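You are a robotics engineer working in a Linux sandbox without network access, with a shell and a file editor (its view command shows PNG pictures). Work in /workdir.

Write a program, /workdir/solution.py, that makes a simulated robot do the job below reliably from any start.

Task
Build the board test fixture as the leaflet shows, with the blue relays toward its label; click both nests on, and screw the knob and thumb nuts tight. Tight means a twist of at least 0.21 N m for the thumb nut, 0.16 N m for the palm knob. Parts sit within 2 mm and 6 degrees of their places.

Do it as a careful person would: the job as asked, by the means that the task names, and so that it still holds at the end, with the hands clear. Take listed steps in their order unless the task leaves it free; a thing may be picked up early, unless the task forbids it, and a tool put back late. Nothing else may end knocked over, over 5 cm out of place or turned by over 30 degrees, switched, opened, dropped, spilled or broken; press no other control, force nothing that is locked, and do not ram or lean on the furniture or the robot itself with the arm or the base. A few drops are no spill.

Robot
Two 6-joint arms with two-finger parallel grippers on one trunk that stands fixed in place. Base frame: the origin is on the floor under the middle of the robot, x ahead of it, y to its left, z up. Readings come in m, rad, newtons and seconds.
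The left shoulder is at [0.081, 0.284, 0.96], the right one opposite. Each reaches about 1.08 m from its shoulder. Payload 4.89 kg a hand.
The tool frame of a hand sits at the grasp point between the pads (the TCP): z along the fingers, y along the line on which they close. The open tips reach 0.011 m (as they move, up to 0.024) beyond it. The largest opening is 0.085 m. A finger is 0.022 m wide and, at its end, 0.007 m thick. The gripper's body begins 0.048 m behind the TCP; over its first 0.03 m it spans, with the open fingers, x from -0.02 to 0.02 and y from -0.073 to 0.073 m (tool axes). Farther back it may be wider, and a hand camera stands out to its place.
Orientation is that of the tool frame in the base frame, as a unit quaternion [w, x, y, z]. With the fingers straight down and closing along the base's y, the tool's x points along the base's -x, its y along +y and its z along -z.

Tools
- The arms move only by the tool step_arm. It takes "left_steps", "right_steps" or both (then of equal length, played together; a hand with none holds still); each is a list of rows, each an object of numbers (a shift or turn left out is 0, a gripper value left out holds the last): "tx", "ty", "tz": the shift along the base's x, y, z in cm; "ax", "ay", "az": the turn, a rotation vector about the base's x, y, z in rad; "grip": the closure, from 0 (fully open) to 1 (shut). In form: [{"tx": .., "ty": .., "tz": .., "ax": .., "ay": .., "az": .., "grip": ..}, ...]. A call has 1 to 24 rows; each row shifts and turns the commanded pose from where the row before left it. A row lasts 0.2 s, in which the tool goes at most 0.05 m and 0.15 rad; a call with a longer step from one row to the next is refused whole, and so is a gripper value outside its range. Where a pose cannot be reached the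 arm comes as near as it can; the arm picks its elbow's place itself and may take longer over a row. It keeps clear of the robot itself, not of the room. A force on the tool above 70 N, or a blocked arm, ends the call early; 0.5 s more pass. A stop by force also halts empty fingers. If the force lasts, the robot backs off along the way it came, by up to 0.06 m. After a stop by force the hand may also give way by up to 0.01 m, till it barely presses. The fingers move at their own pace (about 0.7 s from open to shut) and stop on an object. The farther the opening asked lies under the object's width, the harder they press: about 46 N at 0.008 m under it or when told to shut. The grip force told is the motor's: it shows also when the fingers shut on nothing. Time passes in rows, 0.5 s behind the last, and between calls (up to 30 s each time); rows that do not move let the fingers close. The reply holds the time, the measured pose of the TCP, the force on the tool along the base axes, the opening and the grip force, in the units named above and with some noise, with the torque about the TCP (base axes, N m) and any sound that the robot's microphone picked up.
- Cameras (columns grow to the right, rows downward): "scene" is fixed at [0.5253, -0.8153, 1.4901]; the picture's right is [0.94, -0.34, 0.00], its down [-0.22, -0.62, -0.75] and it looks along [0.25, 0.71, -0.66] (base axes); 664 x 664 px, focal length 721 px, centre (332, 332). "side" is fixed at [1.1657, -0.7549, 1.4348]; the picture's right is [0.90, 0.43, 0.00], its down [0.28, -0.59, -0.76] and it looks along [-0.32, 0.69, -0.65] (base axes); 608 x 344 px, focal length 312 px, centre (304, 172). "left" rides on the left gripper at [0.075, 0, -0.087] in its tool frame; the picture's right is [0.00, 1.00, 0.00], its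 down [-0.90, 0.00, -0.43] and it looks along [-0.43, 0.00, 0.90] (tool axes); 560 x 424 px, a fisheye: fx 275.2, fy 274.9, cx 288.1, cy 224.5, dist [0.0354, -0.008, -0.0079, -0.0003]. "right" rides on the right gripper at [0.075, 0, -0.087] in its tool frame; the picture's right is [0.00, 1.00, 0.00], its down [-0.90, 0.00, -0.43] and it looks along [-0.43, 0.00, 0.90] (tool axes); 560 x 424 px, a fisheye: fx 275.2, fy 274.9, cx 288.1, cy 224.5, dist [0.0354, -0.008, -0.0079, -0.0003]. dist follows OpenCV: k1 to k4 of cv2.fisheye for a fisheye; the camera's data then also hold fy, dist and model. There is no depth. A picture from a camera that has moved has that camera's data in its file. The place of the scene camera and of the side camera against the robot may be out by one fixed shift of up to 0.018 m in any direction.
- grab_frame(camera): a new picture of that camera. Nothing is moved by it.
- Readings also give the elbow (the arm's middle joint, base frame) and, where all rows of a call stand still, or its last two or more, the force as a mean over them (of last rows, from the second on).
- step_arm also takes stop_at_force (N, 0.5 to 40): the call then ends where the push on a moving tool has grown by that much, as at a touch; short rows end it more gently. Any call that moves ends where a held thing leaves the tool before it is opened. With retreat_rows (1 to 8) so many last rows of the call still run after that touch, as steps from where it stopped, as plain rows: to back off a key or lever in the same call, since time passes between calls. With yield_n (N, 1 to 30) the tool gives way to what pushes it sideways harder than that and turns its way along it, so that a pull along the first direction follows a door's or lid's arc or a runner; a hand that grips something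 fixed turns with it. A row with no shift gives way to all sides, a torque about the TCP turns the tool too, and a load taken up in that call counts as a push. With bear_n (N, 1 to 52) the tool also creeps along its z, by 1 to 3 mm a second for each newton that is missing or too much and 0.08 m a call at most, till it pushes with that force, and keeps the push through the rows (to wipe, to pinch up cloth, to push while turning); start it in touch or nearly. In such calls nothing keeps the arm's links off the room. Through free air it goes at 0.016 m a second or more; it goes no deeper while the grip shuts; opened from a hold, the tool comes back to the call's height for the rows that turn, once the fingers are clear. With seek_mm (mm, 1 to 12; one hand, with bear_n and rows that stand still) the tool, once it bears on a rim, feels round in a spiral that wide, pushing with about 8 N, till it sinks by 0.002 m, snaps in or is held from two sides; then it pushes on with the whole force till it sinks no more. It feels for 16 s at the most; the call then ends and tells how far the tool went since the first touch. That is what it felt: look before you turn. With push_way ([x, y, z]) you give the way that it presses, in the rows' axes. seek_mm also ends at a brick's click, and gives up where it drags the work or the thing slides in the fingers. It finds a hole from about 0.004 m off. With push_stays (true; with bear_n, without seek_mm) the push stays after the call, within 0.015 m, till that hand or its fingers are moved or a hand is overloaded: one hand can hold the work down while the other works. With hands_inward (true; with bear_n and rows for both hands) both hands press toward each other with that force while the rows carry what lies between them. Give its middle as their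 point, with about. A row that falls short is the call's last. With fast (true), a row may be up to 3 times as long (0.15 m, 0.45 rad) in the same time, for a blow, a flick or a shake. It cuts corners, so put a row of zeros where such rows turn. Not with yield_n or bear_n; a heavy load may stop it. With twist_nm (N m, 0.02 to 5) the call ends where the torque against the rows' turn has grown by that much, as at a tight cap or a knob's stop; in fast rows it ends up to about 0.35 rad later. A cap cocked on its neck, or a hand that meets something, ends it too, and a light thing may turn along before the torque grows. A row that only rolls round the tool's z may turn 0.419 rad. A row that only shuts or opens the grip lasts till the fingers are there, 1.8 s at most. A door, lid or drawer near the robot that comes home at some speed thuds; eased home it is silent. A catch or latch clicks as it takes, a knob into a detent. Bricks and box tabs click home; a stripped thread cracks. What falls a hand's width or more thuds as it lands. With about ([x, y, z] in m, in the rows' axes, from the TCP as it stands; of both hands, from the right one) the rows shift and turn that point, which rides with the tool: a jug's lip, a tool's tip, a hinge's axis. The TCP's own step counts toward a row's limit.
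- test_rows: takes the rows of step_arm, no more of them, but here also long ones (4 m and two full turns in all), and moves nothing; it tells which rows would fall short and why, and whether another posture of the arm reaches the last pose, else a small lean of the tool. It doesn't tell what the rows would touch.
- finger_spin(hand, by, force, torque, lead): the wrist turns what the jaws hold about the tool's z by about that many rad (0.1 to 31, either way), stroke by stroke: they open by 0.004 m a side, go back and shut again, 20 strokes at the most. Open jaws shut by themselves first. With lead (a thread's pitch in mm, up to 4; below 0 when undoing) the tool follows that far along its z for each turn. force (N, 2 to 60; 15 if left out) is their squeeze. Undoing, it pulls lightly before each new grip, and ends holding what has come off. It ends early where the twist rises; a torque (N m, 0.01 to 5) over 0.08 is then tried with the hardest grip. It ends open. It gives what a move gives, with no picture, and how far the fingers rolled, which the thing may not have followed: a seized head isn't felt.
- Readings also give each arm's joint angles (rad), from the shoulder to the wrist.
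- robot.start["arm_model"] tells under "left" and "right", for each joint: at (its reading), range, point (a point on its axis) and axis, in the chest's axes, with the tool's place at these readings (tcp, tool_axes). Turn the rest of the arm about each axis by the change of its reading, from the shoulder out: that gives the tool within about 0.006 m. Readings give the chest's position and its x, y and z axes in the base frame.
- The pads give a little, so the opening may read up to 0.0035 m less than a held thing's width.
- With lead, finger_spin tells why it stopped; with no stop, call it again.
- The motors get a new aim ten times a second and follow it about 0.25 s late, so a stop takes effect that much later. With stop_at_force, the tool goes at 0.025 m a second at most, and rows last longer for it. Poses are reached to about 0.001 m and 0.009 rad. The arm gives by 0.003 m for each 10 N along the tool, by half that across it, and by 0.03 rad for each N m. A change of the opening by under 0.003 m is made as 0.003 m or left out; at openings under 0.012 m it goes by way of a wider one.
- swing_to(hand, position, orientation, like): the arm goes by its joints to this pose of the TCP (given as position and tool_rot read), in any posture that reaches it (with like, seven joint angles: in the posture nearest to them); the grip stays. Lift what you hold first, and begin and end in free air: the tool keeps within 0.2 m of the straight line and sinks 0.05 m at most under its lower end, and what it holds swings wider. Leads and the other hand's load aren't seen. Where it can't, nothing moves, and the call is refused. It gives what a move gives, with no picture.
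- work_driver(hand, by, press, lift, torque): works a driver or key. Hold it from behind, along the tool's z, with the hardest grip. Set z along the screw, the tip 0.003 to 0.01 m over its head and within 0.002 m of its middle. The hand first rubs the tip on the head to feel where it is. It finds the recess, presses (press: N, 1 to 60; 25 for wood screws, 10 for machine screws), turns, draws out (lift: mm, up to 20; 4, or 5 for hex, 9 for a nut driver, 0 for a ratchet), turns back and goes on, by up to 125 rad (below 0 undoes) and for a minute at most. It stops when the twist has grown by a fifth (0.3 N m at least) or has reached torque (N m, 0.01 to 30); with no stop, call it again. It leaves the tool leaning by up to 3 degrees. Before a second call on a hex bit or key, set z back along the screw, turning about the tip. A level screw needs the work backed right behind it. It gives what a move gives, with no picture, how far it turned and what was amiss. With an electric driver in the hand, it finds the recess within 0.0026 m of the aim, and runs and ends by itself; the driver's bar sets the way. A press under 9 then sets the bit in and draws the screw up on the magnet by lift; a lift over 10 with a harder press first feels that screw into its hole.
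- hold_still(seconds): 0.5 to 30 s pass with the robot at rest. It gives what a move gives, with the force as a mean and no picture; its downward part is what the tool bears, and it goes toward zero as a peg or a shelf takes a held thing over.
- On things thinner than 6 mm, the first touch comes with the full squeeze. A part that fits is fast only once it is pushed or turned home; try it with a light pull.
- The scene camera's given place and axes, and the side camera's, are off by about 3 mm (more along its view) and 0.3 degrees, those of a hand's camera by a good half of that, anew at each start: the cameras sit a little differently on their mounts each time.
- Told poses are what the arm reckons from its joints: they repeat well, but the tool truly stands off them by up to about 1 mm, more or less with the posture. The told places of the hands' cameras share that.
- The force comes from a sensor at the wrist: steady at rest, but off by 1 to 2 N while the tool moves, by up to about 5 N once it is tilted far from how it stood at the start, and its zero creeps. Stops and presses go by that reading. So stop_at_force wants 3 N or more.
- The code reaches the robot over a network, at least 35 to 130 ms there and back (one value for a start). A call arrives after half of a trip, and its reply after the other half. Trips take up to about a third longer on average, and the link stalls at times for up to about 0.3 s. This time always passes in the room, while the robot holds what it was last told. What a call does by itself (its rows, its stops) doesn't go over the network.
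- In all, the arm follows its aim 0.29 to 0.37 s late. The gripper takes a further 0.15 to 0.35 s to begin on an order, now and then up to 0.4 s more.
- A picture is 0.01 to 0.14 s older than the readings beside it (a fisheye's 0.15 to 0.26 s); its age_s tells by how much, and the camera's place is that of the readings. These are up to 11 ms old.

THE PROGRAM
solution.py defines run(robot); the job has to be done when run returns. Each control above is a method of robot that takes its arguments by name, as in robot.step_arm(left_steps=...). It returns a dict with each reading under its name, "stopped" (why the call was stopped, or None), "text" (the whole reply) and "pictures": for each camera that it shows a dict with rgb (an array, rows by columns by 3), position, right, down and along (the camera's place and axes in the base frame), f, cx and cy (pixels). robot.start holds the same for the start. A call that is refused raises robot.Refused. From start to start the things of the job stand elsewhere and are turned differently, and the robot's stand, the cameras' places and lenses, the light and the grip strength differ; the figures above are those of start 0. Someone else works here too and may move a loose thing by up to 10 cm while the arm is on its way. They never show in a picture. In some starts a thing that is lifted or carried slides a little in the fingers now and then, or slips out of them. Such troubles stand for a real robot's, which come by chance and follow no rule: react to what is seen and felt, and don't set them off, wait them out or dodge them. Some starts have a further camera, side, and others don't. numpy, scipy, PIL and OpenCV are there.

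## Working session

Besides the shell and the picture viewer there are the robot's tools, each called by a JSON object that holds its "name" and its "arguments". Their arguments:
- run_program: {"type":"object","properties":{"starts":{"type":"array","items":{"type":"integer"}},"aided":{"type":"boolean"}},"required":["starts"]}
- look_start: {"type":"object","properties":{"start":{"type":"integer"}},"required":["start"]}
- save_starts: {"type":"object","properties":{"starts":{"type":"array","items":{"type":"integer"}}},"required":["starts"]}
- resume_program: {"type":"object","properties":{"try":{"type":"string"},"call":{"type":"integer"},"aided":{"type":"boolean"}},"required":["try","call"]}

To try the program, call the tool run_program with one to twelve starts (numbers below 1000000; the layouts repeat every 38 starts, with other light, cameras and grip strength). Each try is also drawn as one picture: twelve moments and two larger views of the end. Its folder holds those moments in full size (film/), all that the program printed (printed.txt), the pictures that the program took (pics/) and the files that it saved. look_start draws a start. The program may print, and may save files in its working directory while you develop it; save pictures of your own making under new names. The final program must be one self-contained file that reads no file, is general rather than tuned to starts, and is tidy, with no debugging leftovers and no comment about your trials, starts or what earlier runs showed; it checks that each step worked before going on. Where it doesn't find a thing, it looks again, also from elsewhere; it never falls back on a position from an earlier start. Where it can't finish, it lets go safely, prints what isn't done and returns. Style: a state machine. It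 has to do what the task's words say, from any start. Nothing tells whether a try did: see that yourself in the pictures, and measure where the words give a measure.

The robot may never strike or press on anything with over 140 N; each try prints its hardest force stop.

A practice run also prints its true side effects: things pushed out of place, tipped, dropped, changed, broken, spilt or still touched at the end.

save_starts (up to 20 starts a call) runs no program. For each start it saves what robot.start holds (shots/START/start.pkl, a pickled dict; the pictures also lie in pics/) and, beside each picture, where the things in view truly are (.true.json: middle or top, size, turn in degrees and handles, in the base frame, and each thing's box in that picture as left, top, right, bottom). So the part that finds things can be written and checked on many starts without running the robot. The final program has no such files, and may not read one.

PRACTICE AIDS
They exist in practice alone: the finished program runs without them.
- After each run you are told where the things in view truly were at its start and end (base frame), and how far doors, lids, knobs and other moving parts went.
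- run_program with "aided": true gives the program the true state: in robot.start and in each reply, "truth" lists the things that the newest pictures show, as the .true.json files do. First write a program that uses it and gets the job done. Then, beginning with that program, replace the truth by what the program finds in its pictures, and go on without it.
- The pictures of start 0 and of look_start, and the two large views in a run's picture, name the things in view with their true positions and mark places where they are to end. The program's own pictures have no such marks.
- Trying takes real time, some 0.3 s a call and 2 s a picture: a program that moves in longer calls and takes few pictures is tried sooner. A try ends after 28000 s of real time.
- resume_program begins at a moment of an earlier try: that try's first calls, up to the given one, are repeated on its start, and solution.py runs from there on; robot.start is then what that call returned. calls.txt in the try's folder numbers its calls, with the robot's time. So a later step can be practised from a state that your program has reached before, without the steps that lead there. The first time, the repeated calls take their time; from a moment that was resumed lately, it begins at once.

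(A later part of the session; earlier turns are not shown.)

```bash
cd /workdir && cat src/g_plan.py dev/harness.py
```

```text
# ---------------------------------------------------------------- planning a grasp

# From roomy to tight: the gap between each open pad and the part, the margin round the hand in mm, and the cost.
ROOM = ((6 * MM, 4, 0), (4 * MM, 2, 0.4), (2.5 * MM, 1, 1.2), (1.5 * MM, 0, 3))
TILTS = np.array([0, 5, -5, 10, -10, 16, -16, 22, -22, 30, -30, 38, -38, 45, -45, 52, -52]) * DEG
STROKE_STEP = 0.14


@dataclass(eq=False)
class Goal:
    """Where a part is to go: onto a seat (in the base's axes), or onto the bench to be gripped anew."""
    pose: np.ndarray
    seat: np.ndarray = None
    cost: float = 0


@dataclass(eq=False)
class Plan:
    """How to move a part; hold is its pose in the tool's axes and pick the tool's pose when it shuts."""
    hand: str
    grip: Grip
    hold: np.ndarray
    pick: np.ndarray
    cost: float
    opening: float = OPEN
    goal: Goal = None
    release: float = OPEN
    taken: bool = False


def holding(grip, pose, tilt, sign=1):
    """The tool's pose on a grip of a part, coming from above and tilted about the line of closing."""
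    closing = sign * pose[:3, :3] @ grip.axis
    down = unit(closing * closing[2] - Z)
    square = frame(np.column_stack([np.cross(closing, down), closing, down]), apply(pose, grip.middle))
    return square @ turn(Y * tilt) @ shift(Z * (9 * MM - tip_length(grip.width)))


@lru_cache(32)
def jaw_sweep(width, opening):
    """The points of the hand, shut on a width and open, with a little added under all but the pads."""
    points = np.vstack([cloud(hand_shape(width)), cloud(hand_shape(opening))])
    return points + 3 * MM * Z * (points[:, 2:] < -0.015)


def lift_needed(space, grip, tool, opening, margin):
    """How far a tool must rise to clear what is round it."""
    return max(0, space.lift(apply(tool, jaw_sweep(grip.width, opening)), margin) + 1.5 * MM)


def too_deep(grip, hold):
    """How far the finger tips reach past the depth that a grip allows."""
    tips = np.array([(8, 0, 0), (-8, 0, 0), (11, 0, -3.4), (-11, 0, -3.4)]) * MM + Z * tip_length(grip.width)
    depths = (apply(inverse(hold), tips) - grip.middle)[:, 2] * np.sign(hold[2, 2])
    return max(0, depths.max() - grip.depth)


def gripped_higher(plan, tool, lift):
    """The plan with the pads slid up on the part, as they stand at a tool pose."""
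    up = tool[2, :3] * (1, 0, 1)
    step = up * lift / (up @ up)
    return replace(plan, hold=shift(-step) @ plan.hold, pick=plan.pick @ shift(step))


def total_cost(plan):
    """A plan's cost and, until the part is taken, that of the share of its grip's faces that the pads miss."""
    x, _, z = (apply(plan.hold, plan.grip.face) - Z * tip_length(plan.grip.width)).T / MM
    cover = 1 if plan.taken else np.mean((z < -0.9) & (np.abs(x) < 10) & (np.abs(x) + 0.88 * z < 6.5))
    return plan.cost + 3 * (1 - cover) if cover > 0.33 else np.inf


def possible_picks(part, hand):
    kind, pose = part.kind, part.pose
    if kind.symmetry == ROUND:
        pose = pose @ turn(Z * np.arctan2(pose[2, 1], pose[2, 0]))
    signs = (1, -1) if kind.symmetry == 1 else (1,)
    cants = (0,) if kind.symmetry == ROUND else np.arange(-12, 13, 4) * DEG
    for end, spin, grip, sign in itertools.product(kind.ends(pose), kind.spins(), kind.grips, signs):
        if abs((end @ spin)[2, :3] @ grip.axis) < (0.45 if kind.symmetry == ROUND else 0.88):
            for tilt, cant in itertools.product(TILTS, cants):
                tool, tips = holding(grip, end @ spin, tilt, sign), Z * (tip_length(grip.width) - grip.depth)
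                yield Plan(hand, grip, inverse(tool) @ end @ spin, tool @ shift(tips) @ turn(X * cant) @ shift(-tips),
                           45 * abs(cant) + 40 * abs(grip.middle[0]) + 0.5 * (grip is not kind.grips[0]))


def cleared_pick(space, shape, plan):
    """The best opening and depth with which to take a part, provided that the rest of it is not in the way."""
    options, least = [], too_deep(plan.grip, plan.hold) * (abs((plan.pick @ plan.hold)[2, 2]) > 0.9)
    for spare, margin, cost in ROOM:
        opening = plan.grip.width + 2 * spare
        lift = max(least, lift_needed(space, plan.grip, plan.pick, opening, margin))
        options.append(replace(gripped_higher(plan, plan.pick, lift), opening=opening, cost=plan.cost + cost))
    plan = min(options, key=total_cost)
    fingers = apply(inverse(plan.hold), cloud(hand_shape(plan.grip.width + 2 * MM)))
    fingers = fingers[np.linalg.norm(fingers - shape.middle, axis=1) < shape.radius]
    return replace(plan, cost=np.inf) if any(solid.contains(fingers).any() for solid in shape.solids) else plan


def place_lifts(space, plan, goal):
    tool = goal.pose @ inverse(plan.hold)
    return [lift_needed(space, plan.grip, tool, plan.grip.width + 2 * spare, margin) for spare, margin, _ in ROOM]


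def cleared_place(kind, plan, goal, lifts):
    """The best way to fit the hand in at a goal: by letting go early or, before the pick, by gripping higher."""
    options, drop = [], (15 * plan.taken if goal.seat is None else kind.drop + 1.5 * plan.taken) * MM
    for (spare, _, cost), lift in zip(ROOM, lifts):
        placed = replace(plan, goal=goal, release=plan.grip.width + 2 * spare)
        for early in {min(lift, drop), 0}:
            if not plan.taken or lift == early:
                higher = gripped_higher(placed, goal.pose @ inverse(plan.hold), lift - early)
                options.append(replace(higher, cost=plan.cost + cost + 400 * early))
    return min(options, key=total_cost, default=replace(plan, cost=np.inf))


def cheapest(space, kind, plans, goals):
    """The best pairing of one hand's picks with goals, or None; clearances are worked out only as needed."""
    def strain(tools, height):
        return np.maximum(space.strain(plans[0].hand, tools), space.strain(plans[0].hand, raised(tools, height)))

    if plans and not plans[0].taken:
        strains = strain(np.array([plan.pick for plan in plans]), 0.035)
        plans = [replace(plan, cost=plan.cost + cost) for plan, cost in zip(plans, strains) if cost < np.inf]
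    if not plans or not goals:
        return None
    places = np.array([goal.pose for goal in goals]) @ inverse(np.array([plan.hold for plan in plans]))[:, None]
    placing = 1.5 * strain(places, (kind.lead_in + 6) * MM) + [goal.cost for goal in goals]
    bounds = placing + [[plan.cost] for plan in plans]
    chosen, least, picks, lifts = None, 999, {}, {}
    for i, k in zip(*np.unravel_index(np.argsort(bounds, None), bounds.shape)):
        if bounds[i, k] > least - 0.1:
            break
        if i not in picks:
            plan = plans[i] if plans[i].taken else cleared_pick(space, kind.shape, plans[i])
            picks[i] = plan, total_cost(plan), (plan.hold.round(4) + 0).tobytes()
        plan, cost, hold = picks[i]
        if cost + placing[i, k] < least - 0.1:
            if (hold, k) not in lifts:
                lifts[hold, k] = place_lifts(space, plan, goals[k])
            plan = cleared_place(kind, replace(plan, cost=plan.cost + placing[i, k]), goals[k], lifts[hold, k])
            if total_cost(plan) >= least:
                continue
            if plan.taken or lift_needed(space, plan.grip, plan.pick, plan.opening, 0) < 0.7 * MM:
                chosen, least = plan, total_cost(plan)
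    return chosen


def seat_goals(world, kind):
    return [Goal(world.base.pose @ seat, seat) for seat in world.turned_seats(kind)]


def tipped(shape, tip):
    """The pose of a shape that stood with its middle over the origin, and is tipped over an edge of its foot."""
    corners = apply(turn(tip), shape.corners)
    foot = corners[:, 2] < corners[:, 2].min() + 0.5 * MM
    return shift((shape.corners[foot] * (1, 1, 0) - corners[foot]).mean(0)) @ turn(tip)


def bench_goals(world, space, kind, near):
    """Poses on free places within both hands' reach, by preference upright or with the top toward the robot."""
    shape, goals = kind.shape, []
    spots = apply(world.top, grid(np.arange(-0.5, 0.5, 0.01), np.arange(shape.radius - 0.27, 0.03, 0.01), [0]))
    remoteness = np.max([np.linalg.norm(spots - ARM_AXIS[hand], axis=1) for hand in HANDS], 0)
    bother = (15 * np.maximum(remoteness - 0.78, 0) + np.linalg.norm(spots - near, axis=1)
              + sum(5 * (np.linalg.norm((spots - spot)[:, :2], axis=1) < shape.radius + 0.02) for spot in world.unsafe))
    tips = [0 * X, 180 * X, *(angle * axis for angle in (50, 78, 86) for axis in (X, -X, Y, -Y))]
    for heading in (turn(Z * yaw * DEG) for yaw in range(0, 360, 30)):
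        footprint = spots[:, None] + apply(heading, cloud(shape, 0.02))
        crowding = sum(weight * (space.under(footprint, margin).max(1) > BENCH + MM)
                       for margin, weight in ((10, 30), (25, 4), (45, 3), (70, 1)))
        spot, trouble = spots[np.argmin(crowding + bother)], np.min(crowding + bother)
        for tip in tips:
            pose = shift(spot) @ heading @ tipped(shape, tip * DEG)
            height = apply(pose, cloud(shape))[:, 2].mean() - BENCH
            facing = max(pose[:2, 2] @ unit(spot[:2]), -0.5)
            goals.append(Goal(pose, cost=trouble + tip @ tip / 300 + 300 * height + 5 * facing))
    return goals


def plan_move(world, part, shunned, to_seat=True):
    """The best plan to take a part to a seat or to a free place; picks like the shunned ones come last."""
    space = Space(world, part)
    goals = seat_goals(world, part.kind) if to_seat else bench_goals(world, space, part.kind, part.middle)
    options = []
    for hand in HANDS:
        plans = list(possible_picks(part, hand))
        for plan, pick in itertools.product(plans, shunned):
            plan.cost += 2 * (np.abs((plan.pick - pick) * (1, 1, 1, 15)).max() < 0.3)
        options.append(cheapest(space, part.kind, plans, goals))
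    return min(filter(None, options), key=total_cost, default=None)


def ways_out(world, part):
    """Level shifts that a part is free to make, each with the room that it would then have, the roomiest first."""
    points, others, ways = apply(part.pose, cloud(part.kind.shape)), world.bodies(part), []
    sunk = np.minimum(distance_to(others, points), 0) - 1.5 * MM
    space = Space(world, part)
    for heading in np.arange(0, 360, 20) * DEG:
        steps = np.arange(1, 11)[:, None] * 4 * MM * turn(Z * heading)[:3, 0]
        free = list(itertools.takewhile(lambda step: (distance_to(others, points + step) > sunk).all(), steps))
        if len(free) > 1 and world.on_bench(part.middle + 2 * free[-1]):
            walls = np.array([space.under(part.middle + free[-1], margin) for margin in (10, 20, 30, 40, 55)])
            ways.append((0.1 * len(free) - np.sqrt(ramp(walls - points[:, 2].min(), 0, 0.06)).sum(), free[-1]))
    return ranked(ways)


def plan_push(world, part, shunned):
    """A hand, poses of its shut fingers before and after they push a part into the open, and the part's shift."""
    without, including, options = Space(world, part), Space(world), []
    outline = cloud(hand_shape(0), 3 * MM)
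    outline = np.vstack([outline[outline[:, 2] > 0.016], cloud(hand_shape(0), 12 * MM)])
    leans = [0 * X, *(turn(Z * way)[:3, 0] * lean for lean, way in grid((15, 32, 50), range(0, 360, 45)) * DEG)]
    for (merit, way), share in itertools.product(ways_out(world, part)[:9], (0.5, 1)):
        behind = share * ((part.middle - apply(part.pose, part.kind.shape.corners)) @ unit(way)).max() + 7 * MM
        line = part.middle - behind * unit(way) + np.linspace(-6 * MM * unit(way), way, 8)
        turns = [tool_pose((0, 0, 0), np.arctan2(way[1], way[0]) + heading * DEG, lean) @ shift(-Z * tip_length(0))
                 for heading in range(0, 360, 45) for lean in leans]
        tools = np.array([shift(point) @ turns for point in line])
        swept = apply(tools, outline)
        touch = including.lift(swept, 1)
        lift = np.maximum(without.lift(swept, 2).max(0), touch[0]) + 2 * MM
        tools[..., 2, 3] += lift
        bite = touch.max(0) - lift
        costs = (3 * ramp(bite, 8 * MM, 2 * MM) + 0.5 * np.abs(tools[0, :, :3, 0] @ unit(way))
                 + sum(np.abs((tools[0] - tried) * (1, 1, 1, 50)).max((1, 2)) < 0.5 for tried in shunned))
        for hand in HANDS:
            cost = np.where(bite > 2 * MM, costs + 0.3 * without.strain(hand, tools[[0, -1]]).max(0), np.inf)
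            options.append((merit - cost.min(), hand, *tools[[0, -1], cost.argmin()], way))
    return best(option for option in options if np.isfinite(option[0]))[1:]


def plan_stroke(world, kind, seat):
    """A hand and the longest run of its tool poses that turn a seated knob or nut clockwise, leaning if it must."""
    grip, seated, space, options = kind.grips[0], world.base.pose @ seat, Space(world), []
    clockwise = np.array([turn(-Z * angle) for angle in np.arange(0, 13, STROKE_STEP)])
    for hand, tilt in itertools.product(HANDS, TILTS[:11]):
        tool = holding(grip, seated, tilt)
        tool = raised(tool, too_deep(grip, inverse(tool) @ seated))
        tools = seated @ clockwise @ inverse(seated) @ tool
        free = (np.isfinite(space.strain(hand, tools) + space.strain(hand, raised(tools, 0.03)))
                & (space.lift(apply(tools, cloud(hand_shape(grip.width + 9 * MM))), 2) < -MM))
        run = max(np.split(np.arange(len(free)), np.flatnonzero(~free)), key=len)[1:]
        if len(run) > 4:
            options.append((len(run) / (1 + 6 * abs(tilt)) - space.strain(hand, tools[run]).mean(), hand, tools[run]))
    if not options:
        raise Setback(f"no way to turn the {kind.name}")
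    return best(options)[1:]
"""Logs states; used by dev solution.py and for offline replay."""
import lib,time,traceback
from lib import *
from rec import Rec,read
def lean(t): return np.arccos(np.clip(-t[2,2],-1,1))/DEG
def short(p): return f"{p.hand[0]} c{total_cost(p):.1f} lean{lean(p.pick):.0f}/{lean(p.goal.pose@inverse(p.hold)):.0f} g{(p.opening-p.grip.width)*500:.0f}/{(p.release-p.grip.width)*500:.0f}{' RELAY' if p.goal.seat is None else ''}" if p else 'NONE'
def r1(v): return np.round(v,1).tolist()
OPT={}
STATES='find_bench survey choose search study drag push grasp carry insert push_home release set_down press_on screw check audit follow level tighten slacken recover withdraw'.split()
def snap(J,R,name):
    W=J.world;A=J.arms;P=J.plan
    th=lambda t:t and (t.kind.name,t.pose,t.score,t.sharpness)
    d=dict(n=R.n,state=name,leaflet=W.leaflet,top=W.top,cartons=[b[0].solids[0].rings for b in W.scenery[1:]],things=[th(t) for t in W.things],fitted=[(k.name,p) for k,p in W.fitted],
      part=th(J.part),kind=J.kind and J.kind.name,plan=P and (P.hand,P.grip.__dict__,P.hold,P.pick,P.cost,P.opening,P.goal.__dict__,P.release),
      arms={k:v for k,v in A.__dict__.items() if k not in('robot','reading','told_mounts') and not callable(v)},tm={h:[np.median(v,0)]*5 if v else [] for h,v in A.told_mounts.items()},
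      job={k:v for k,v in J.__dict__.items() if k not in('arms','world','kind','part','plan','views') and not callable(v)},views=[getattr(v,'n',0) for v in J.views])
    with open('snaps.pkl','ab') as f: pickle.dump(d,f)
def snaps(run,start):
    from rec import folder
    f=open(folder(run,start)+'/snaps.pkl','rb');L=[]
    while True:
        try: L.append(pickle.load(f))
        except EOFError: return L
def restore(J,d):
    W=J.world;K={k.name:k for k in KINDS.values()};W.leaflet=d['leaflet'];W.top=d.get('top',W.leaflet@shift(-.13*Y))
    W.scenery=[(LEAFLET,W.leaflet)]+[(Shape([Solid(r/MM,'card')]),d.get('top',W.leaflet)) for r in d['cartons']]
    W.things=[Thing(K[t[0]],*t[1:]) for t in d['things']]
    if d['fitted']:
        W.assemble([(K[k],p) for k,p in d['fitted']])
    J.kind=K.get(d['kind']);t=d['part']
    J.part=t and next((x for x in W.things if np.array_equal(x.pose,t[1])),Thing(K[t[0]],*t[1:]))
    if d['plan']:
        p=d['plan'];g=Grip.__new__(Grip);g.__dict__=p[1];J.plan=Plan(p[0],g,*p[2:6],Goal(**p[6]),p[7])
    J.arms.__dict__.update(d['arms']);J.arms.told_mounts=d['tm'];J.__dict__.update(d['job'])
def at_call(run,start,n,state=None,out=sys.stdout):
    """A Job as it stood at the last state that began at or before call n, on the recorded replies."""
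    d=[d for d in snaps(run,start) if d['n']<=n and state in(None,d['state'])][-1]
    R=Replay(run,start,9999);J=make(R,out);restore(J,d);R.n=d['n']
    J.arms.reading=[r for c,k,r in R.L[:R.n+1] if c!='grab_frame'][-1]
    def view(i,load=()):
        keep=R.n,J.arms.reading;R.n=i-1;J.arms.reading=[r for c,k,r in R.L[:i] if c!='grab_frame'][-1]
        v=J.arms.look(R.L[i][1]['camera'],load);R.n,J.arms.reading=keep;return v
    J.view=view;J.pics=lambda a,b:[i for i in range(a,min(b+1,len(R.L))) if R.L[i][0]=='grab_frame']
    J.views=[view(i) for i in d['views'][-3:] if i];J.state=d['state']
    return J
def make(R,out):
    J=Job(R);t0=time.process_time();T0=time.time()
    def log(*a): print(f'[{R.n}]',*a,file=out,flush=True)
    J.log=log
    def vs(k,pose):
        T=[t for t in getattr(R,'truth',[]) if t['name'].split()[-1]==k.name.split()[-1] and (k.name.split()[-1]!='plate' or t['name']==k.name)];m=apply(pose,k.shape.middle)
        if not T: return ''
        t=min(T,key=lambda t:np.linalg.norm(m-t['centre']));d=(m-t['centre'])*1e3;tilt=np.arccos(np.clip(pose[2,2],-1,1))/DEG
        if np.abs(d).max()>40 and k.name in('nest','thumb nut'): return ''
        if k.reversible and abs(180-tilt-t['tilt'])<abs(tilt-t['tilt']): tilt=180-tilt
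        return ('ERR' if np.abs(d).max()>2.5 or abs(tilt-t['tilt'])>4 else 'err')+f"({d[0]:.0f},{d[1]:.0f},{d[2]:.0f};{tilt:.0f}/{t['tilt']})"
    def wrap(name):
        f=getattr(J,name)
        def g():
            J.state=name
            if isinstance(R,Rec): snap(J,R,name)
            try: n=f()
            except Setback as e: log(name,'SETBACK',e,(J.arms.reading['stopped'] or '')[:90]);raise
            except Exception as e: log(name,'CRASH',traceback.format_exc()[-700:]);raise
            x=''
            if name=='survey': x=[(t.kind.name.split()[-1],round(float(t.score),2)) for t in J.world.things if t.score<CERTAIN],len(J.world.things),r1(J.world.top[:2,3]*1e3)
            if name=='study': x=f'{J.kind.name} {r1(J.part.middle*1e3)} up{J.part.pose[2,2]:.2f} s{J.part.score:.2f} {short(J.plan) if n.__name__=="grasp" else ""} {vs(J.part.kind,J.part.pose)} cpu{time.process_time()-t0:.0f} t{J.arms.reading["time"]:.0f} real{(time.time()-T0)/60:.0f}'
            if name=='choose' and J.kind and J.kind.name==OPT.get('stop'): n=J.withdraw
            if name=='study' and OPT.get('quick') and J.kind.twist: Turning.spin=lambda s,d:s.turn(40,6,.0033);Turning.tighten=lambda s:True
            if name=='choose' and OPT.get('quick') and not J.kind: n=J.withdraw
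            if name in('insert','push_home'): x=f'h{J.height_over_goal()*1e3:.1f} clicks{J.arms.clicks}'
            if x or name in('search','follow','audit','recover','set_down','press_on','push','withdraw','slacken'): log(name,'>',n and n.__name__,x,[(r1(t.middle*1e3),round(float(t.score),2)) for t in J.world.all(J.kind) if t.sharpness<1100 or t.score<.65] if name in('search','follow') else '')
            return n
        g.__name__=name;setattr(J,name,g)
    for s in STATES:
        if hasattr(J,s): wrap(s)
    def after(obj,name,fn):
        f=getattr(obj,name)
        def g(*a,**k):
            b=J.world.base and J.world.base.pose
            r=f(*a,**k);fn(r,b,*a,**k);return r
        setattr(obj,name,g)
    after(J,'track_base',lambda r,b,*a:log('  base',r and r1(mm(gap(b,r.pose)))))
    after(J.arms,'bear',lambda r,b,h,f,**k:log('  SEEK' if k else '  bear',f,J.plan and r1(mm(gap(J.over_goal(0),J.arms.tool(h)))),J.arms.reading.get('heard')))
    after(J,'lower',lambda r,b,*a:log('  lower',bool(r),J.plan and r1(mm(gap(J.over_goal(0),J.arms.tool(J.hand))))))
    def sat(r,b,k,seat,V,least):
        W=J.world;O=[(BASE,b),*((d.shape,b@p) for d,p in W.fitted if p is not seat)]
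        log('  sits' if r and least>.4 else '  SITS',bool(r),k.name,len(V),round(match(k.shape,b@seat,V,O),2),'empty',[round(float(match(k.shape,b@p,V,W.bodies())),2) for p in W.free_seats(k)],vs(k,b@seat))
    after(J.world,'sits',sat)
    if not hasattr(Turning,'_turn'): Turning._turn,Turning._open=Turning.turn,Turning.open
    def tturn(T,steps,*a,**k):
        r=T._turn(steps,*a,**k);T.__dict__.setdefault('tr',[]).append(('' if steps==1 else '<' if steps==-1 else f'[{steps}{"!"*bool(r)}]')+f'{T.twist()*100:.0f}');J.T=lambda:T;return r
    Turning.turn=tturn
    def rose(r,b,*a):
        T=getattr(J,'T',lambda:None)()
        if T and not OPT.get('quick'): log('  turn',J.state,T.kind.name.split()[-1],f'L{lean(T.poses[0]):.0f} n{T.turned}',' '.join(T.tr[-18:]))
        J.T=lambda:None
    after(J,'rise',rose)
    after(J.arms,'call',lambda r,b,*a,**k:(J.arms.reading.get('heard') not in(None,'snap') and log('  HEARD',J.arms.reading.get('heard')),[log('  SHORT',J.state,v,x*('leant' in x)) for x,v in J.arms.reading.items() if 'out of reach' in x or 'leant' in x]))
    after(J.arms,'look',lambda r,*a:setattr(r,'n',R.n))
    if not hasattr(lib,'_sih'): lib._sih=lib.seen_in_hand
    lib.seen_in_hand=lib._sih
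    after(lib,'seen_in_hand',lambda r,b,k,h,v,o:log('  hold',r1(mm(gap(h,r))),round(match(k.shape,v.tool@r,[v],o),2),vs(k,v.tool@r)))
    return J
def run(robot):
    for st,o in OPT.get('special',{}).items():
        if os.getcwd().endswith(f'_start{st}'): OPT.clear();OPT.update(o);break
    J=make(Rec(robot),open('log.txt','w'));J.log(os.getcwd()[-14:],list(OPT))
    if 'resume' in OPT:
        run,start,n=OPT['resume'];d=[d for d in snaps(run,start) if d['n']==n][0];restore(J,d);J.find_bench=getattr(J,d['state']);J.setbacks=0
    if 'drop' in OPT: sabotage(J,np.random.default_rng(int(robot.start['left_position'][0]*1e4)))
    if 'flip' in OPT: flipper(J,np.random.default_rng(int(robot.start['left_position'][0]*1e4)+1))
    J.run()
    if OPT.get('probe') and J.finished:
        for kind,seat in J.world.fitted[-3:]:
            J.state='PROBE'
            with J.turning(kind,seat) as T:
                for k in range(9):
                    T.turn(-1)
                    if T.twist()<-.45: break
                T.drive(.45)
def sabotage(J,rng):
    """Dev only: opens the jaws somewhere on a carry, to practise picking dropped parts up."""
    play=J.arms.play;seen={}
    def f(paths,**k):
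        key=len(J.world.fitted);h=J.hand
        if J.state=='carry' and J.holding:
            if key not in seen: seen[key]=rng.random()<OPT['drop'].get(J.kind.name,OPT['drop'].get('*',0))
            P=paths[h];far=np.linalg.norm((P[-1]-J.arms.aim[h])[:2,3])
            if seen[key] and far>.015 and (rng.random()<.75 or np.linalg.norm((P[-1]-J.over_goal(0))[:2,3])<.005):
                seen[key]=False;cut=min(rng.integers(1,len(P)-1)+2,24);rows=[J.arms._row(h,p,1) for p in P[:cut]]
                rows[max(len(rows)-3,0)]['grip']=max(0,1-(J.plan.grip.width+.012)/OPEN)
                J.arms.call('step_arm',**{h+'_steps':rows});J.log('  DROP',J.kind.name,r1(J.arms.tool(h)[:3,3]*1e3))
                return J.arms.jaws(h,J.plan.grip.width-.01)
        return play(paths,**k)
    J.arms.play=f
def flipper(J,rng):
    """Dev only: turns parts upside down on the bench first, to practise righting them."""
    study=J.study;real=lib.bench_goals;left={}
    def bad(W,sp,k,near):
        spot=min(real(W,sp,k,near),key=lambda g:g.cost).pose[:3,3]*(1,1,0)+BENCH*Z
        tips=[180*X]+[a*x for a in(100,135) for x in(X,-X,Y,-Y)]
        return [Goal(shift(spot)@turn(Z*y*DEG)@tipped(k.shape,t*DEG),cost=(180-abs(t.sum()))/2+3*rng.random()) for t in tips for y in range(0,360,30)]
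    def g():
        lib.bench_goals=real;n=study();k=J.kind
        if k.name not in left: left[k.name]=3*(rng.random()<OPT['flip'].get(k.name,0))
        if left[k.name] and n.__name__ in('grasp','push'):
            J.setbacks=0;J.shunned=[]
            if J.part.pose[2,2]<-.7: left[k.name]=0;J.log('  FLIPPED',k.name);return n
            lib.bench_goals=bad;p=plan_move(J.world,J.part,[],False);left[k.name]-=1
            if p: J.plan=p;J.log('  FLIPPING',short(p),round(p.goal.pose[2,2],2));return J.grasp
            lib.bench_goals=real
        return n
    g.__name__='study';J.study=g
class End(BaseException): pass
class Replay:
    class Refused(Exception): pass
    def __init__(s,run,start,upto): s.L=read(run,start);s.start=s.L[0][2];s.n=0;s.upto=min(upto,len(s.L)-1)
    def __getattr__(s,name):
        def call(**k):
            if s.n>=s.upto: raise End
            s.n+=1
            if s.L[s.n][0]!=name: print('diverged at',s.n);raise End
            s.truth=s.L[s.n][2].get('truth') or [];return s.L[s.n][2]
        return call
def replay(run,start,upto,out=None):
    J=make(Replay(run,start,upto),out or open('/dev/null','w'))
    try: J.run()
    except End: pass
    return J
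```

```bash
cd /workdir && cat src/c_view.py src/e_arms.py
```

```text
# ---------------------------------------------------------------- pictures

MOUNT = frame(np.array([[0, -0.90283, -0.43], [1, 0, 0], [0, -0.43, 0.90283]]), (0.0748, 0, -0.0872))


# For each paint: hue and its tolerance in degrees, the chroma at which it fades in and out, the least brightness.
PAINTS = {"red": (2, 13, (0.22, 0.4, 2, 3), 0), "orange": (28, 14, (0.17, 0.33, 2, 3), 0),
          "brass": (64, 17, (0.19, 0.32, 2, 3), 0), "beige": (65, 22, (0.11, 0.16, 0.27, 0.33), 0.75),
          "cream": (65, 40, (0.03, 0.055, 0.14, 0.2), 0.6), "green": (145, 40, (0.12, 0.26, 2, 3), 0),
          "blue": (244, 28, (0.15, 0.28, 2, 3), 0), "slate": (230, 45, (0.025, 0.05, 0.16, 0.24), 0),
          "metal": (0, 360, (-2, -1, 0.05, 0.08), 0.7), "card": (50, 14, (0.2, 0.3, 2, 3), 0)}


def sample(image, pixels):
    """Bilinear look-up of an image at an array of (column, row) pairs."""
    grid = pixels.reshape(len(pixels), -1, 2).astype(np.float32)
    values = cv2.remap(image, grid, None, cv2.INTER_LINEAR, borderMode=cv2.BORDER_REPLICATE)
    return values.reshape(pixels.shape[:-1] + image.shape[2:])


class View:
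    """One picture of a hand camera, with its colours taken relative to the bench's grey."""

    def __init__(self, hand, picture, tool, mount, width, cast=None, load=()):
        self.hand, self.picture, self.tool, self.width = hand, picture, tool, width
        self.pose = tool @ mount
        self.eye = self.pose[:3, 3]
        self.riders = [(hand_shape(width), tool), *((shape, tool @ pose) for shape, pose in load)]
        self.focal = np.array([picture["f"], picture["fy"]])
        self.centre = np.array([picture["cx"], picture["cy"]])
        self.angles = np.linspace(0, 1.45, 300)
        self.radii = self.angles * np.polyval([*picture["dist"][::-1], 1], self.angles ** 2)
        self.rgb = np.asarray(picture["rgb"])
        self.size = np.array(self.rgb.shape[1::-1])
        self.open = self._open_area()
        patches = cv2.resize(self.rgb.astype(np.float32) + 2, tuple(self.size // 4), interpolation=cv2.INTER_AREA)
        usable = cv2.resize(self.open * 1.0, tuple(self.size // 4), interpolation=cv2.INTER_AREA) > 0.99
        self.cast = commonest_cast(patches[usable]) if cast is None else cast
        light = cv2.resize(bench_light(patches / self.cast, usable), tuple(self.size))
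        red, green, blue = cv2.split(((self.rgb + 2.0) / self.cast / light[..., None]).astype(np.float32))
        self.contrast = cv2.merge([(red + green + blue) / 3, red - green, green - blue])
        grey, warm, yellow = cv2.split(cv2.GaussianBlur(self.contrast, (0, 0), 0.8))
        self.brightness = grey + np.maximum(np.maximum(2 * warm + yellow, yellow - warm), -warm - 2 * yellow) / 3
        self.chroma, self.hue = cv2.cartToPolar(warm, yellow, angleInDegrees=True)
        self.chroma /= self.brightness + 0.08
        self.paints = {}

    def _open_area(self):
        """The pixels inside the lens's circle that the hand and its load do not cover."""
        columns, rows = np.meshgrid(*map(np.arange, self.size))
        inside = np.hypot(columns - self.centre[0], rows - self.centre[1]) < 1.04 * self.focal[0]
        return inside & (cv2.dilate(self.drawn(self.riders), np.ones((5, 5))) == 0)

    def project(self, points):
        local = (points - self.eye) @ self.pose[:3, :3]
        off_axis = np.hypot(local[..., 0], local[..., 1]) + 1e-12
        radius = np.interp(np.arctan2(off_axis, local[..., 2]), self.angles, self.radii)
        return self.centre + self.focal * local[..., :2] * (radius / off_axis)[..., None]

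    def rays(self, pixels):
        flat = (pixels - self.centre) / self.focal
        angle = np.interp(np.linalg.norm(flat, axis=-1, keepdims=True), self.radii, self.angles)
        return np.concatenate([unit(flat) * np.sin(angle), np.cos(angle)], -1) @ self.pose[:3, :3].T

    def at_height(self, pixels, height):
        rays = self.rays(pixels)
        return self.eye + rays * (height - self.eye[2]) / np.minimum(rays[..., 2:], -1e-3)

    def in_frame(self, pixels, border=4):
        inside = ((pixels > border) & (pixels < self.size - 1 - border)).all(-1)
        return inside & (np.linalg.norm(pixels - self.centre, axis=-1) < 1.04 * self.focal[0] - border)

    def shows(self, points):
        pixels = self.project(points)
        cells = np.clip(np.rint(pixels).astype(int), 0, self.size - 1)
        return self.in_frame(pixels) & self.open[cells[..., 1], cells[..., 0]]

    def scale(self, point):
        """Pixels for each metre at a point."""
        return self.focal[0] / np.linalg.norm(point - self.eye)

    def drawn(self, bodies, ink=lambda paint: 1, corner=(0, 0), zoom=1, canvas=None):
        """Draws the solids of some (shape, pose) from far to near, each in the ink of its paint."""
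        canvas = np.zeros(self.size[::-1], np.uint8) if canvas is None else canvas
        solids = [(apply(pose, solid.patches), solid.paint) for shape, pose in bodies for solid in shape.solids]
        for patches, paint in sorted(solids, key=lambda solid: solid[0][0, -1, 2] + solid[0][0, 0, 2]):
            for pixels in np.rint((self.project(patches) - corner) * zoom * 8).astype(np.int32):
                cv2.fillConvexPoly(canvas, cv2.convexHull(pixels), ink(paint), shift=3)
        return canvas

    def hits(self, shape, pose, others, rays):
        """What rays meet first among a body (index 0), the hand with its load, and other bodies."""
        riders = [rider for rider in self.riders if rider[0] is not shape]
        return first_hits([(shape, pose), *riders, *others], self.eye, rays)

    def paint(self, name):
        """How much each pixel looks like a paint, from 0 to 255."""
        if name not in self.paints:
            self.paints[name] = (self._likeness(name) * 255).astype(np.uint8)
        return self.paints[name]

    def _likeness(self, name):
        if name == "black":
            return ramp(self.brightness, 0.72, 0.52) * ramp(self.chroma, 0.17, 0.11)
        if name == "white":
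            return self._small_and_white()
        if name == "grey":
            return ramp(self.contrast[..., 2] / self.brightness, 0.1, -0.1)
        if name == "light":
            return ramp(self.brightness, 0.4, 1.6)
        if name == "edge":
            return ramp(cv2.morphologyEx(self.brightness, cv2.MORPH_GRADIENT, np.ones((5, 5))), 0.06, 0.25)
        if name == "print":
            busy, papery = (cv2.blur(self.paint(cue) * self.open, (31, 31)) / 255 for cue in ("edge", "cream"))
            marked = ramp(8 * self.chroma + np.abs(self.brightness - 1), 0.3, 0.5)
            return marked * ramp(busy, 0.1, 0.3) * ramp(papery, 0.1, 0.25)
        hue, tolerance, chroma, least = PAINTS[name]
        return (ramp(np.abs((self.hue - hue + 180) % 360 - 180), 1.3 * tolerance, 0.7 * tolerance)
                * np.interp(self.chroma, chroma, (0, 1, 1, 0)) * ramp(self.brightness, least - 0.15, least + 0.1))

    def _small_and_white(self):
        """Bright pixels, apart from those that share the tint of a wide bright surface round them."""
        bright = ramp(self.brightness + 3 * self.chroma, 1.14, 1.36) * ramp(self.chroma, 0.14, 0.1)
        window = (int(0.06 * self.focal[0] / max(self.eye[2] - BENCH - 0.05, 0.1)),) * 2
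        tint = cv2.GaussianBlur(self.chroma * np.sin(self.hue * DEG), (0, 0), 1.2)
        share = cv2.blur(bright, window) + 1e-3
        unlike = np.abs(tint - cv2.blur(bright * tint, window) / share)
        return bright * np.maximum(ramp(share, 0.25, 0.13), ramp(unlike, 0.004, 0.013))


def commonest_cast(colours):
    """The commonest colour, scaled to a green of one."""
    logs = np.log(colours)
    tones = np.c_[(logs[:, ::2] - logs[:, 1:2]) / 0.02, logs[:, 1] / 0.4]
    alike = np.abs(tones[::97, None] - tones[None]).max(-1) < 1
    return np.median((colours / colours[:, 1:2])[alike[alike.sum(1).argmax()]], axis=0)


def bench_light(colours, usable):
    """How bright the bench is, or would be, at each place of a picture."""
    grey = colours.mean(-1)
    neutral = usable * (ramp(np.ptp(colours, axis=-1) / grey, 0.05, 0.02) + 1e-3)
    counts, levels = np.histogram(np.log(grey), 40, (np.log(45), np.log(215)), weights=neutral)
    usual = np.exp(levels[np.convolve(counts, np.hanning(9), "same").argmax()] + 0.02)
    weight = neutral * ramp(np.abs(np.log(grey / usual)), 0.4, 0.25)
    return (cv2.GaussianBlur(weight * grey, (0, 0), 8) + 0.03 * usual) / (cv2.GaussianBlur(weight, (0, 0), 8) + 0.03)


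# ---------------------------------------------------------------- fitting a shape to pictures

def seen_edges(view, shape, pose, others):
    """The edge points that a view shows: index, paint on either side, and weight."""
    points = apply(pose, shape.points)
    to_eye = unit(apply(inverse(pose), view.eye) - shape.points)
    front_a, front_b = (shape.face_a * to_eye).sum(1), (shape.face_b * to_eye).sum(1)
    outline = front_a * front_b < 0
    inner = (shape.sharp | shape.marked) & (np.minimum(front_a, front_b) > 0.2)
    index = np.flatnonzero((outline | inner) & view.in_frame(view.project(points)))
    pixels, normals = edge_pixels(view, shape, pose, index)
    rays = view.rays(np.concatenate([pixels, pixels - 2 * normals, pixels + 2 * normals]))
    hits = view.hits(shape, pose, others, rays)
    depth, paint, owner = (values.reshape(3, -1) for values in hits)
    distance = np.linalg.norm(points[index] - view.eye, axis=1)
    crowded = ((owner[1:] > 0) & (depth[1:] < distance - 4 * MM)).any(0)
    seen = (depth[0] > distance - 0.6 * MM) & ~crowded
    paint = np.where((owner[1:] == 0) & (paint[1] != paint[2]), paint[1:], "")
    weight = np.where((paint != "").any(0) | shape.marked[index], 1.0, 0.3)
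    seen &= (hits[1].reshape(3, -1)[1:] != UNTRACKED).all(0) | (owner[1:] > 0).any(0)
    return index[seen], paint[:, seen], weight[seen]


def edge_pixels(view, shape, pose, index):
    points = shape.points[index]
    pixels = view.project(apply(pose, points))
    along = unit(view.project(apply(pose, points + 1e-4 * shape.along[index])) - pixels)
    return pixels, along[:, ::-1] * (1, -1)


def edge_offsets(view, pixels, normals, paints, reach):
    """How far along its normal each edge lies in the picture, and how plain it is there."""
    half = int(2 * reach) + 4
    steps = np.arange(-half, half + 1) * 0.5
    line = pixels[:, None] + steps[:, None] * normals[:, None]
    beside = (normals[:, ::-1] * (1, -1))[:, None]
    profile = sum(sample(view.contrast, line + k * beside) for k in (-1, 0, 1)) / 3
    change = profile[:, 4:] + profile[:, 3:-1] - profile[:, 1:-3] - profile[:, :-4]
    slope = np.linalg.norm(change, axis=-1)[:, 1:-1] / 3
    likeness = np.zeros(line.shape[:2])
    for side, sign in zip(paints, (1, -1)):
        for name in set(side) - {""}:
            likeness[side == name] += sign / 255 * sample(view.paint(name), line[side == name])
    agrees = np.clip(likeness[:, :-8] - likeness[:, 8:], -0.2, 1)
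    before, here, after = slope[:, :-2], slope[:, 1:-1], slope[:, 2:]
    steps = steps[4:-4]
    plain = here ** 2 / (here ** 2 + 0.025 ** 2) * ((here >= before) & (here > after))
    merit = plain * here ** 0.3 * (0.35 + agrees) * np.exp(-0.7 * (steps / reach) ** 2)
    best = np.arange(len(pixels)), merit.argmax(1)
    bend = np.minimum(before[best] + after[best] - 2 * here[best], -1e-6)
    return steps[best[1]] + np.clip(0.25 * (before[best] - after[best]) / bend, -0.3, 0.3), plain[best]


def leeway(shifts, turns, axes=np.eye(3)):
    """The weight of a prior pose that may be off by so many mm and degrees along given axes."""
    basis = np.kron(np.eye(2), axes)
    spread = np.r_[np.multiply(shifts, MM), np.multiply(turns, DEG)]
    return basis @ np.diag(spread ** -2.0) @ basis.T


FREE = leeway((20, 20, 20), (30, 30, 30))
LEVEL = leeway((20, 20, 0.5), (0.1, 0.1, 30))


def fit(shape, pose, views, prior=LEVEL, search=4 * MM, others=(), anchor=None):
    """Moves a pose until the shape's edges lie on the pictures' edges."""
    anchor = pose if anchor is None else anchor
    edges, bloom = {}, 0.0
    for stage, share in enumerate((1, 0.7, 0.45, 0.25, 0.1, 0)):
        rows, offsets, weights, tolerances = [], [], [], []
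        for view in views:
            if stage % 2 == 0:
                edges[view] = seen_edges(view, shape, pose, others)
            index, paints, weight = edges[view]
            if len(index) < 3:
                continue
            reach = np.clip(share * search * view.scale(pose[:3, 3]), 1.5, 40)
            pixels, normals = edge_pixels(view, shape, pose, index)
            offset, plain = edge_offsets(view, pixels, normals, paints, reach)
            points = apply(pose, shape.points[index])
            pull = ((view.project(points[:, None] + 1e-5 * np.eye(3)) - pixels[:, None])
                    * normals[:, None]).sum(-1) / 1e-5
            outward = (paints[0] != "") * 1.0 - (paints[1] != "")
            rows.append(np.c_[pull, np.cross(points - pose[:3, 3], pull), outward])
            offsets.append(offset - bloom * outward)
            weights.append(weight * plain * min(1, 60 / weight.sum()) / 0.5 ** 2)
            tolerances.append(np.full(len(index), 0.2 + 0.25 * reach))
        if not rows:
            break
        rows, offsets, weights, tolerances = map(np.concatenate, (rows, offsets, weights, tolerances))
        stiffness = np.pad(prior, (0, 1))
        stiffness[6, 6] = 0.15 ** -2 if share < 0.2 else 1e6
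        back, step = np.r_[gap(pose, anchor), -bloom], np.zeros(7)
        for slack in (3, 2, 1, 1):
            weighted = rows.T * weights / (1 + ((offsets - rows @ step) / (slack * tolerances)) ** 2) ** 2
            step = np.linalg.solve(weighted @ rows + stiffness, weighted @ offsets + stiffness @ back)
        pose, bloom = nudged(pose, step), bloom + step[6]
    return pose


def match(shape, pose, views, others=()):
    """How well the pictures bear out a pose, from 0 to 1, by its edges and by its paints."""
    scores, weights, seen = [(0, 0)], [1e-9], 0
    for view in views:
        index, paints, weight = seen_edges(view, shape, pose, others)
        if len(index) >= 6:
            offset, plain = edge_offsets(view, *edge_pixels(view, shape, pose, index), paints, 3)
            spread = 0.7 + 0.15 * MM * view.scale(pose[:3, 3])
            edges = np.average(plain * np.exp(-0.5 * (offset / spread) ** 2), weights=weight)
            scores.append((edges, paint_overlap(view, shape, pose, others)))
            weights.append(np.sqrt(weight.sum()) * view.scale(pose[:3, 3]))
            seen += len(index) / len(views)
    return np.sqrt(np.prod(np.average(scores, 0, weights)) * ramp(seen, 0, 14))


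def paint_overlap(view, shape, pose, others):
    """The share of a body that shows its paints, less what spills over its outline."""
    outline = view.project(apply(pose, shape.corners))
    rim = 0.2 * np.ptp(outline, axis=0).max()
    pixels = np.stack(np.meshgrid(*np.linspace(outline.min(0) - rim, outline.max(0) + rim, 26).T), -1).reshape(-1, 2)
    pixels = pixels[view.in_frame(pixels)]
    _, paints, owner = view.hits(shape, pose, others, view.rays(pixels))
    shown = spilt = 0
    for name in set(paints[owner == 0]):
        likeness = sample(view.paint(name), pixels) / 255
        shown += likeness[(owner == 0) & (paints == name)].sum()
        spilt += likeness[owner < 0].sum() * (name != "metal") * np.mean(paints[owner == 0] == name)
    return shown / ((owner == 0).sum() + 0.7 * spilt + 1e-9)


# ---------------------------------------------------------------- arms

DOWN = frame(np.diag([-1.0, 1.0, -1.0]))
SIDE = {"left": 1, "right": -1}
OTHER = {"left": "right", "right": "left"}
ARM_AXIS = {hand: np.array([0.06, 0.42 * SIDE[hand], 0.96]) for hand in HANDS}
ARM_LENGTH, ARM_OFFSET, WRIST_LINK, TOOL_LINK = 0.816, 0.134, 0.1, 0.242
ROLL_LIMIT = 2.9


class Setback(Exception):
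    """A step did not work as planned."""


class Posture:
    """How an arm stands for one tool pose or a stack of them."""

    def __init__(self, hand, tools):
        pointing, back = tools[..., :3, 2], -tools[..., :3, 0]
        self.wrist = tools[..., :3, 3] - TOOL_LINK * pointing
        out = self.wrist - ARM_AXIS[hand]
        radius = np.maximum(np.hypot(out[..., 0], out[..., 1]), 0.14)
        self.azimuth = np.arctan2(out[..., 1], out[..., 0]) + SIDE[hand] * np.arcsin(ARM_OFFSET / radius)
        leftward = np.stack([-np.sin(self.azimuth), np.cos(self.azimuth), 0 * radius], -1)
        ahead = unit(np.cross(pointing, leftward))
        self.bend = self.wrist - WRIST_LINK * ahead
        self.forearm = self.bend + SIDE[hand] * ARM_OFFSET * leftward
        span = np.linalg.norm(self.forearm - ARM_AXIS[hand], axis=-1)
        self.slack = np.minimum(ARM_LENGTH - span, np.minimum(span - 0.14, radius - 0.27))
        self.roll = np.arctan2(-(np.cross(ahead, back) * pointing).sum(-1), (ahead * back).sum(-1))


def tool_pose(at, heading=0.0, lean=(0, 0, 0)):
    return shift(at) @ turn(lean) @ turn(Z * heading) @ DOWN


def tool_coordinates(hand, tool):
    """Position, heading as wound up in the wrist, and lean of a tool pose."""
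    upright = aligned(tool, Z, -Z)
    posture = Posture(hand, tool)
    wound = posture.azimuth + posture.roll
    heading = np.arctan2(-upright[1, 0], -upright[0, 0])
    heading = wound + (heading - wound + np.pi) % (2 * np.pi) - np.pi
    return np.r_[tool[:3, 3], heading, gap(upright, tool)[3:]]


def between(hand, start, goal, stride=0.045):
    """Poses from one to another in steps that fit a row and keep the wrist in its range."""
    a, b = tool_coordinates(hand, start), tool_coordinates(hand, goal)
    turning = np.hypot(b[3] - a[3], np.linalg.norm(b[4:] - a[4:])) + 0.4 * np.linalg.norm(b[4:] - a[4:])
    count = int(max(np.linalg.norm(b[:3] - a[:3]) / stride, turning / 0.148)) + 1
    return [tool_pose(c[:3], c[3], c[4:]) for c in np.linspace(a, b, count + 1)[1:]]


def within_reach(hand, tool):
    """Draws a pose in toward the shoulder until the arm reaches it."""
    for _ in range(4):
        lacking = 0.006 - Posture(hand, tool).slack
        inward = (ARM_AXIS[hand] - tool[:3, 3]) * (1, 1, 0)
        if lacking > 0:
            tool = shift(unit(inward) * lacking * np.sign(np.linalg.norm(inward) - 0.55)) @ tool
    return tool


class Arms:
    """The robot's controls in terms of tool poses."""

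    def __init__(self, robot):
        self.robot, self.reading, self.clicks = robot, robot.start, 0
        self.aim = {hand: self.tool(hand) for hand in HANDS}
        self.told_mounts, self.mount_errors, self.casts = ({hand: [] for hand in HANDS} for _ in range(3))

    def tool(self, hand):
        rot = Rotation.from_quat(np.roll(self.reading[hand + "_tool_rot"], -1)).as_matrix()
        return frame(rot, self.reading[hand + "_position"])

    def width(self, hand):
        return self.reading[hand + "_gripper_width"]

    def wrench(self, hand):
        return np.r_[self.reading[hand + "_wrist_force"], self.reading[hand + "_wrist_torque"]]

    def expect_at(self, hand, tool, tolerance=6 * MM):
        off = gap(tool, self.tool(hand))
        if np.linalg.norm(off[:3]) > tolerance or np.linalg.norm(off[3:]) > 3 * DEG:
            raise Setback(f"the {hand} hand was held up")

    def call(self, control, **arguments):
        """Runs a control and tells why it stopped early, if it did."""
        self.reading = getattr(self.robot, control)(**arguments)
        self.clicks += "snap" in str(self.reading.get("heard"))
        for hand in HANDS:
            off = gap(self.aim[hand], self.tool(hand))
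            strayed = np.linalg.norm(off[:3]) > 1.5 * MM or np.linalg.norm(off[3:]) > 1.5 * DEG
            self.aim[hand] = nudged(self.aim[hand], off if strayed else 0.5 * off)
        return self.reading["stopped"]

    def path(self, hand, goals, stride=0.045):
        corners = [self.aim[hand], *goals]
        return [pose for a, b in zip(corners, corners[1:]) for pose in between(hand, a, b, stride)]

    def play(self, paths, **options):
        """Moves the hands through lists of poses, a row for each."""
        pace = 3 if options.get("fast") else 1
        for first in range(0, max(map(len, paths.values())), 24):
            count = min(24, max(map(len, paths.values())) - first)
            steps = {hand + "_steps": [self._row(hand, path[min(first + k, len(path) - 1)], pace) for k in range(count)]
                     for hand, path in paths.items()}
            stopped = self.call("step_arm", **steps, **options)
            if stopped:
                return stopped
        return None

    def _row(self, hand, pose, pace):
        step = gap(self.aim[hand], pose)
        step /= max(1, np.linalg.norm(step[:3]) / pace / 0.0499, np.linalg.norm(step[3:]) / pace / 0.1499)
        self.aim[hand] = nudged(self.aim[hand], step)
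        return dict(zip(("tx", "ty", "tz", "ax", "ay", "az"), map(float, step * (100, 100, 100, 1, 1, 1))))

    def move(self, hand, *goals, stride=0.045, **options):
        path = self.path(hand, goals, stride)
        return self.play({hand: path + path[-1:] * 2}, **options)

    def bear(self, hand, force, **options):
        """Pushes straight down on the spot."""
        rows = {hand + "_steps": [{"tz": 0.0}] * 4}
        return self.call("step_arm", **rows, bear_n=force, push_way=[0, 0, -1], **options)

    def jaws(self, hand, width):
        return self.call("step_arm", **{hand + "_steps": [{"grip": float(np.clip(1 - width / OPEN, 0, 1))}]})

    def look(self, hand, load=()):
        """Takes a picture; the first ones also calibrate the camera by the finger pads and the bench."""
        picture = self.robot.grab_frame(camera=hand)["pictures"][hand]
        axes = np.column_stack([picture[name] for name in ("right", "down", "along")])
        told = frame(Rotation.from_matrix(axes).as_matrix(), picture["position"])
        self.told_mounts[hand].append(gap(MOUNT, inverse(self.tool(hand)) @ told))
        tool = told @ inverse(nudged(MOUNT, np.median(self.told_mounts[hand], axis=0)))
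        if self.width(hand) > OPEN - MM and len(self.casts[hand]) < 15:
            raw = View(hand, picture, tool, MOUNT, self.width(hand))
            pads = fit(*raw.riders[0], [raw], leeway((3, 3, 3), (0.01, 0.01, 0.01)), 6 * MM)
            self.mount_errors[hand].append((inverse(tool) @ pads)[:3, 3])
            self.casts[hand].append(raw.cast)
        return self.develop(hand, picture, tool, self.width(hand), load)

    def develop(self, hand, picture, tool, width, load=()):
        mount = shift(-np.median(self.mount_errors[hand], axis=0)) @ MOUNT
        return View(hand, picture, tool, mount, width, np.median(self.casts[hand], axis=0), load)
```

```bash
cd /workdir && awk -F'[][]' '$2>=300 && $2<=372' runs/036_start243/log.txt | cut -c1-170; echo; N=60 python3 dev/lg.py 36:254 | cut -c1-150| head -30
```

```text
[303] follow > choose  [([701.2, -44.4, 744.8], 0.88)]
[303] audit > choose  
[309] study > grasp nest [702.2, -45.0, 745.8] up-1.00 s0.89 r c36.3 lean52/50 g6/6 RELAY  cpu75 t573 real11 
[318]   hold [-0.1, -0.0, -0.0, 0.1, 0.0, -0.2] 0.87 
[322]   lower True [-0.2, 0.3, 0.1, 0.1, -0.1, 0.1]
[324] set_down > choose  
[331] study > grasp nest [695.7, -61.9, 760.2] up0.00 s0.88 r c9.3 lean52/38 g6/6  cpu78 t615 real12 
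[341]   hold [-0.4, -0.0, 0.6, -0.0, 0.4, 0.0] 0.84 
[341]   base [0.9, -0.9, 0.5, -0.0, -0.1, -0.0]
[345]   hold [-0.2, -0.0, 0.1, 0.1, -0.3, 0.0] 0.83 
[345]   base [-0.0, 0.2, -0.3, 0.0, -0.0, -0.0]
[347]   lower True [0.5, -0.5, 0.0, -0.3, -0.3, -0.3]
[347] insert > push_home h0.0 clicks1 
[348]   bear 18 [0.5, -0.5, 0.0, -0.1, -0.6, -0.3] None
[349]   bear 28 [0.4, -0.4, -0.2, -0.1, -1.1, -0.4] None
[350]   bear 36 [0.3, -0.3, -0.4, 0.1, -1.7, -0.3] None
[350] push_home > release h-0.4 clicks1 
[357]   lower True [7.7, 1.5, 8.4, -4.1, 37.8, -0.1]
[358]   bear 25 [7.8, 2.8, 7.6, -3.8, 37.4, 0.3] None
[359]   bear 40 [7.9, 2.7, 8.0, -3.7, 37.3, 0.2] None
[360]   bear 52 [8.0, 3.0, 6.5, -3.1, 37.1, 0.5] None
[360] press_on SETBACK the nest does not click 
[362] recover SETBACK the right hand was held up 
[364] recover SETBACK the right hand was held up 
[366] recover > choose  
[371] study > grasp nest [712.9, 85.4, 796.3] up-1.00 s0.89 r c45.2 lean52/47 g2/6 RELAY  cpu84 t685 real14 

== 254 layout 26
[0] s/036_start254 ['quick', 'drop', 'special']
[32] grasp relay board [488.5, -26.2, 748.1] up1.00 s0.95 r c0.4 lean0/0 g6/6 err(0,-0,0;0/0) 
[43]   DROP relay board [718.2, -90.2, 890.3]
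[50] follow > choose  []
[54] grasp relay board [712.2, -87.8, 772.5] up0.93 s0.85 r c1.3 lean22/1 g6/6 err(0,0,-1;21/21) 
[85] grasp pillar [578.4, 71.2, 759.4] up1.00 s0.80 r c0.3 lean0/0 g6/6 err(0,0,-1;0/0) 
[97]   DROP pillar [746.4, -140.7, 904.5]
[104] follow > choose  [([698.3, 361.8, 759.5], 0.89), ([818.3, 89.4, 759.9], 0.87), ([750.6, 342.9, 759.2], 0.83), ([748.3, -159.3, 777.3],
[165] grasp pillar [750.3, 342.8, 760.8] up1.00 s0.89 l c0.4 lean0/0 g6/6 err(0,-0,1;0/0) 
[174]   DROP pillar [692.7, 122.5, 842.9]
[181] follow > choose  [([818.3, 88.1, 760.0], 0.91)]
[192] grasp pillar [669.2, 182.2, 765.2] up0.00 s0.88 r c8.2 lean52/38 g6/6 err(0,0,1;90/90) 
[216] grasp pillar [818.3, 88.8, 760.7] up1.00 s0.91 l c0.4 lean0/0 g6/6 err(0,-0,1;0/0) 
[225]   DROP pillar [741.1, -121.4, 885.7]
[233] follow > choose  [([799.7, -28.6, 745.5], 0.82)]
[247] grasp pillar [799.8, -28.6, 746.5] up0.04 s0.85 l c13.0 lean16/22 g6/6 RELAY err(-0,0,1;88/90) 
[264] set_down > choose  
[270] grasp pillar [516.7, 22.5, 747.0] up-0.00 s0.81 r c8.3 lean52/38 g6/6 err(-0,-1,1;90/90) 
[295] grasp probe plate [766.5, -306.0, 764.9] up1.00 s0.95 r c0.1 lean0/0 g6/6 err(-1,0,1;0/0) 
[307]   DROP probe plate [713.0, -96.7, 876.7]
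[314] follow > choose  [([668.3, -140.2, 756.4], 0.93)]
[320] grasp probe plate [668.5, -140.2, 756.3] up0.90 s0.94 r c13.8 lean22/0 g2/6 RELAY ERR(0,-0,0;26/154) 
[330]   hold [0.1, 0.1, -0.3, -0.3, -0.2, -0.2] 0.89 ERR(-0,-0,-0;22/155)
[335] set_down > choose  
[347] grasp probe plate [655.5, -527.0, 744.3] up1.00 s0.98 r c1.2 lean0/0 g6/6 ERR(-0,-0,0;0/180) 
[357]   hold [-0.1, -0.0, -0.3, -0.1, -0.1, -0.1] 0.95 ERR(-0,0,1;1/179)
[361]   hold [0.0, -0.0, -0.0, -0.0, -0.0, -0.0] 0.95 ERR(-0,1,0;0/180)
[366]   sits True probe plate 1 0.89 empty [] ERR(-0,1,1;0/180)
[371] grasp probe block [629.1, 80.0, 748.5] up1.00 s0.91 l c0.7 lean0/0 g6/6 err(1,-0,-1;0/0) 
```

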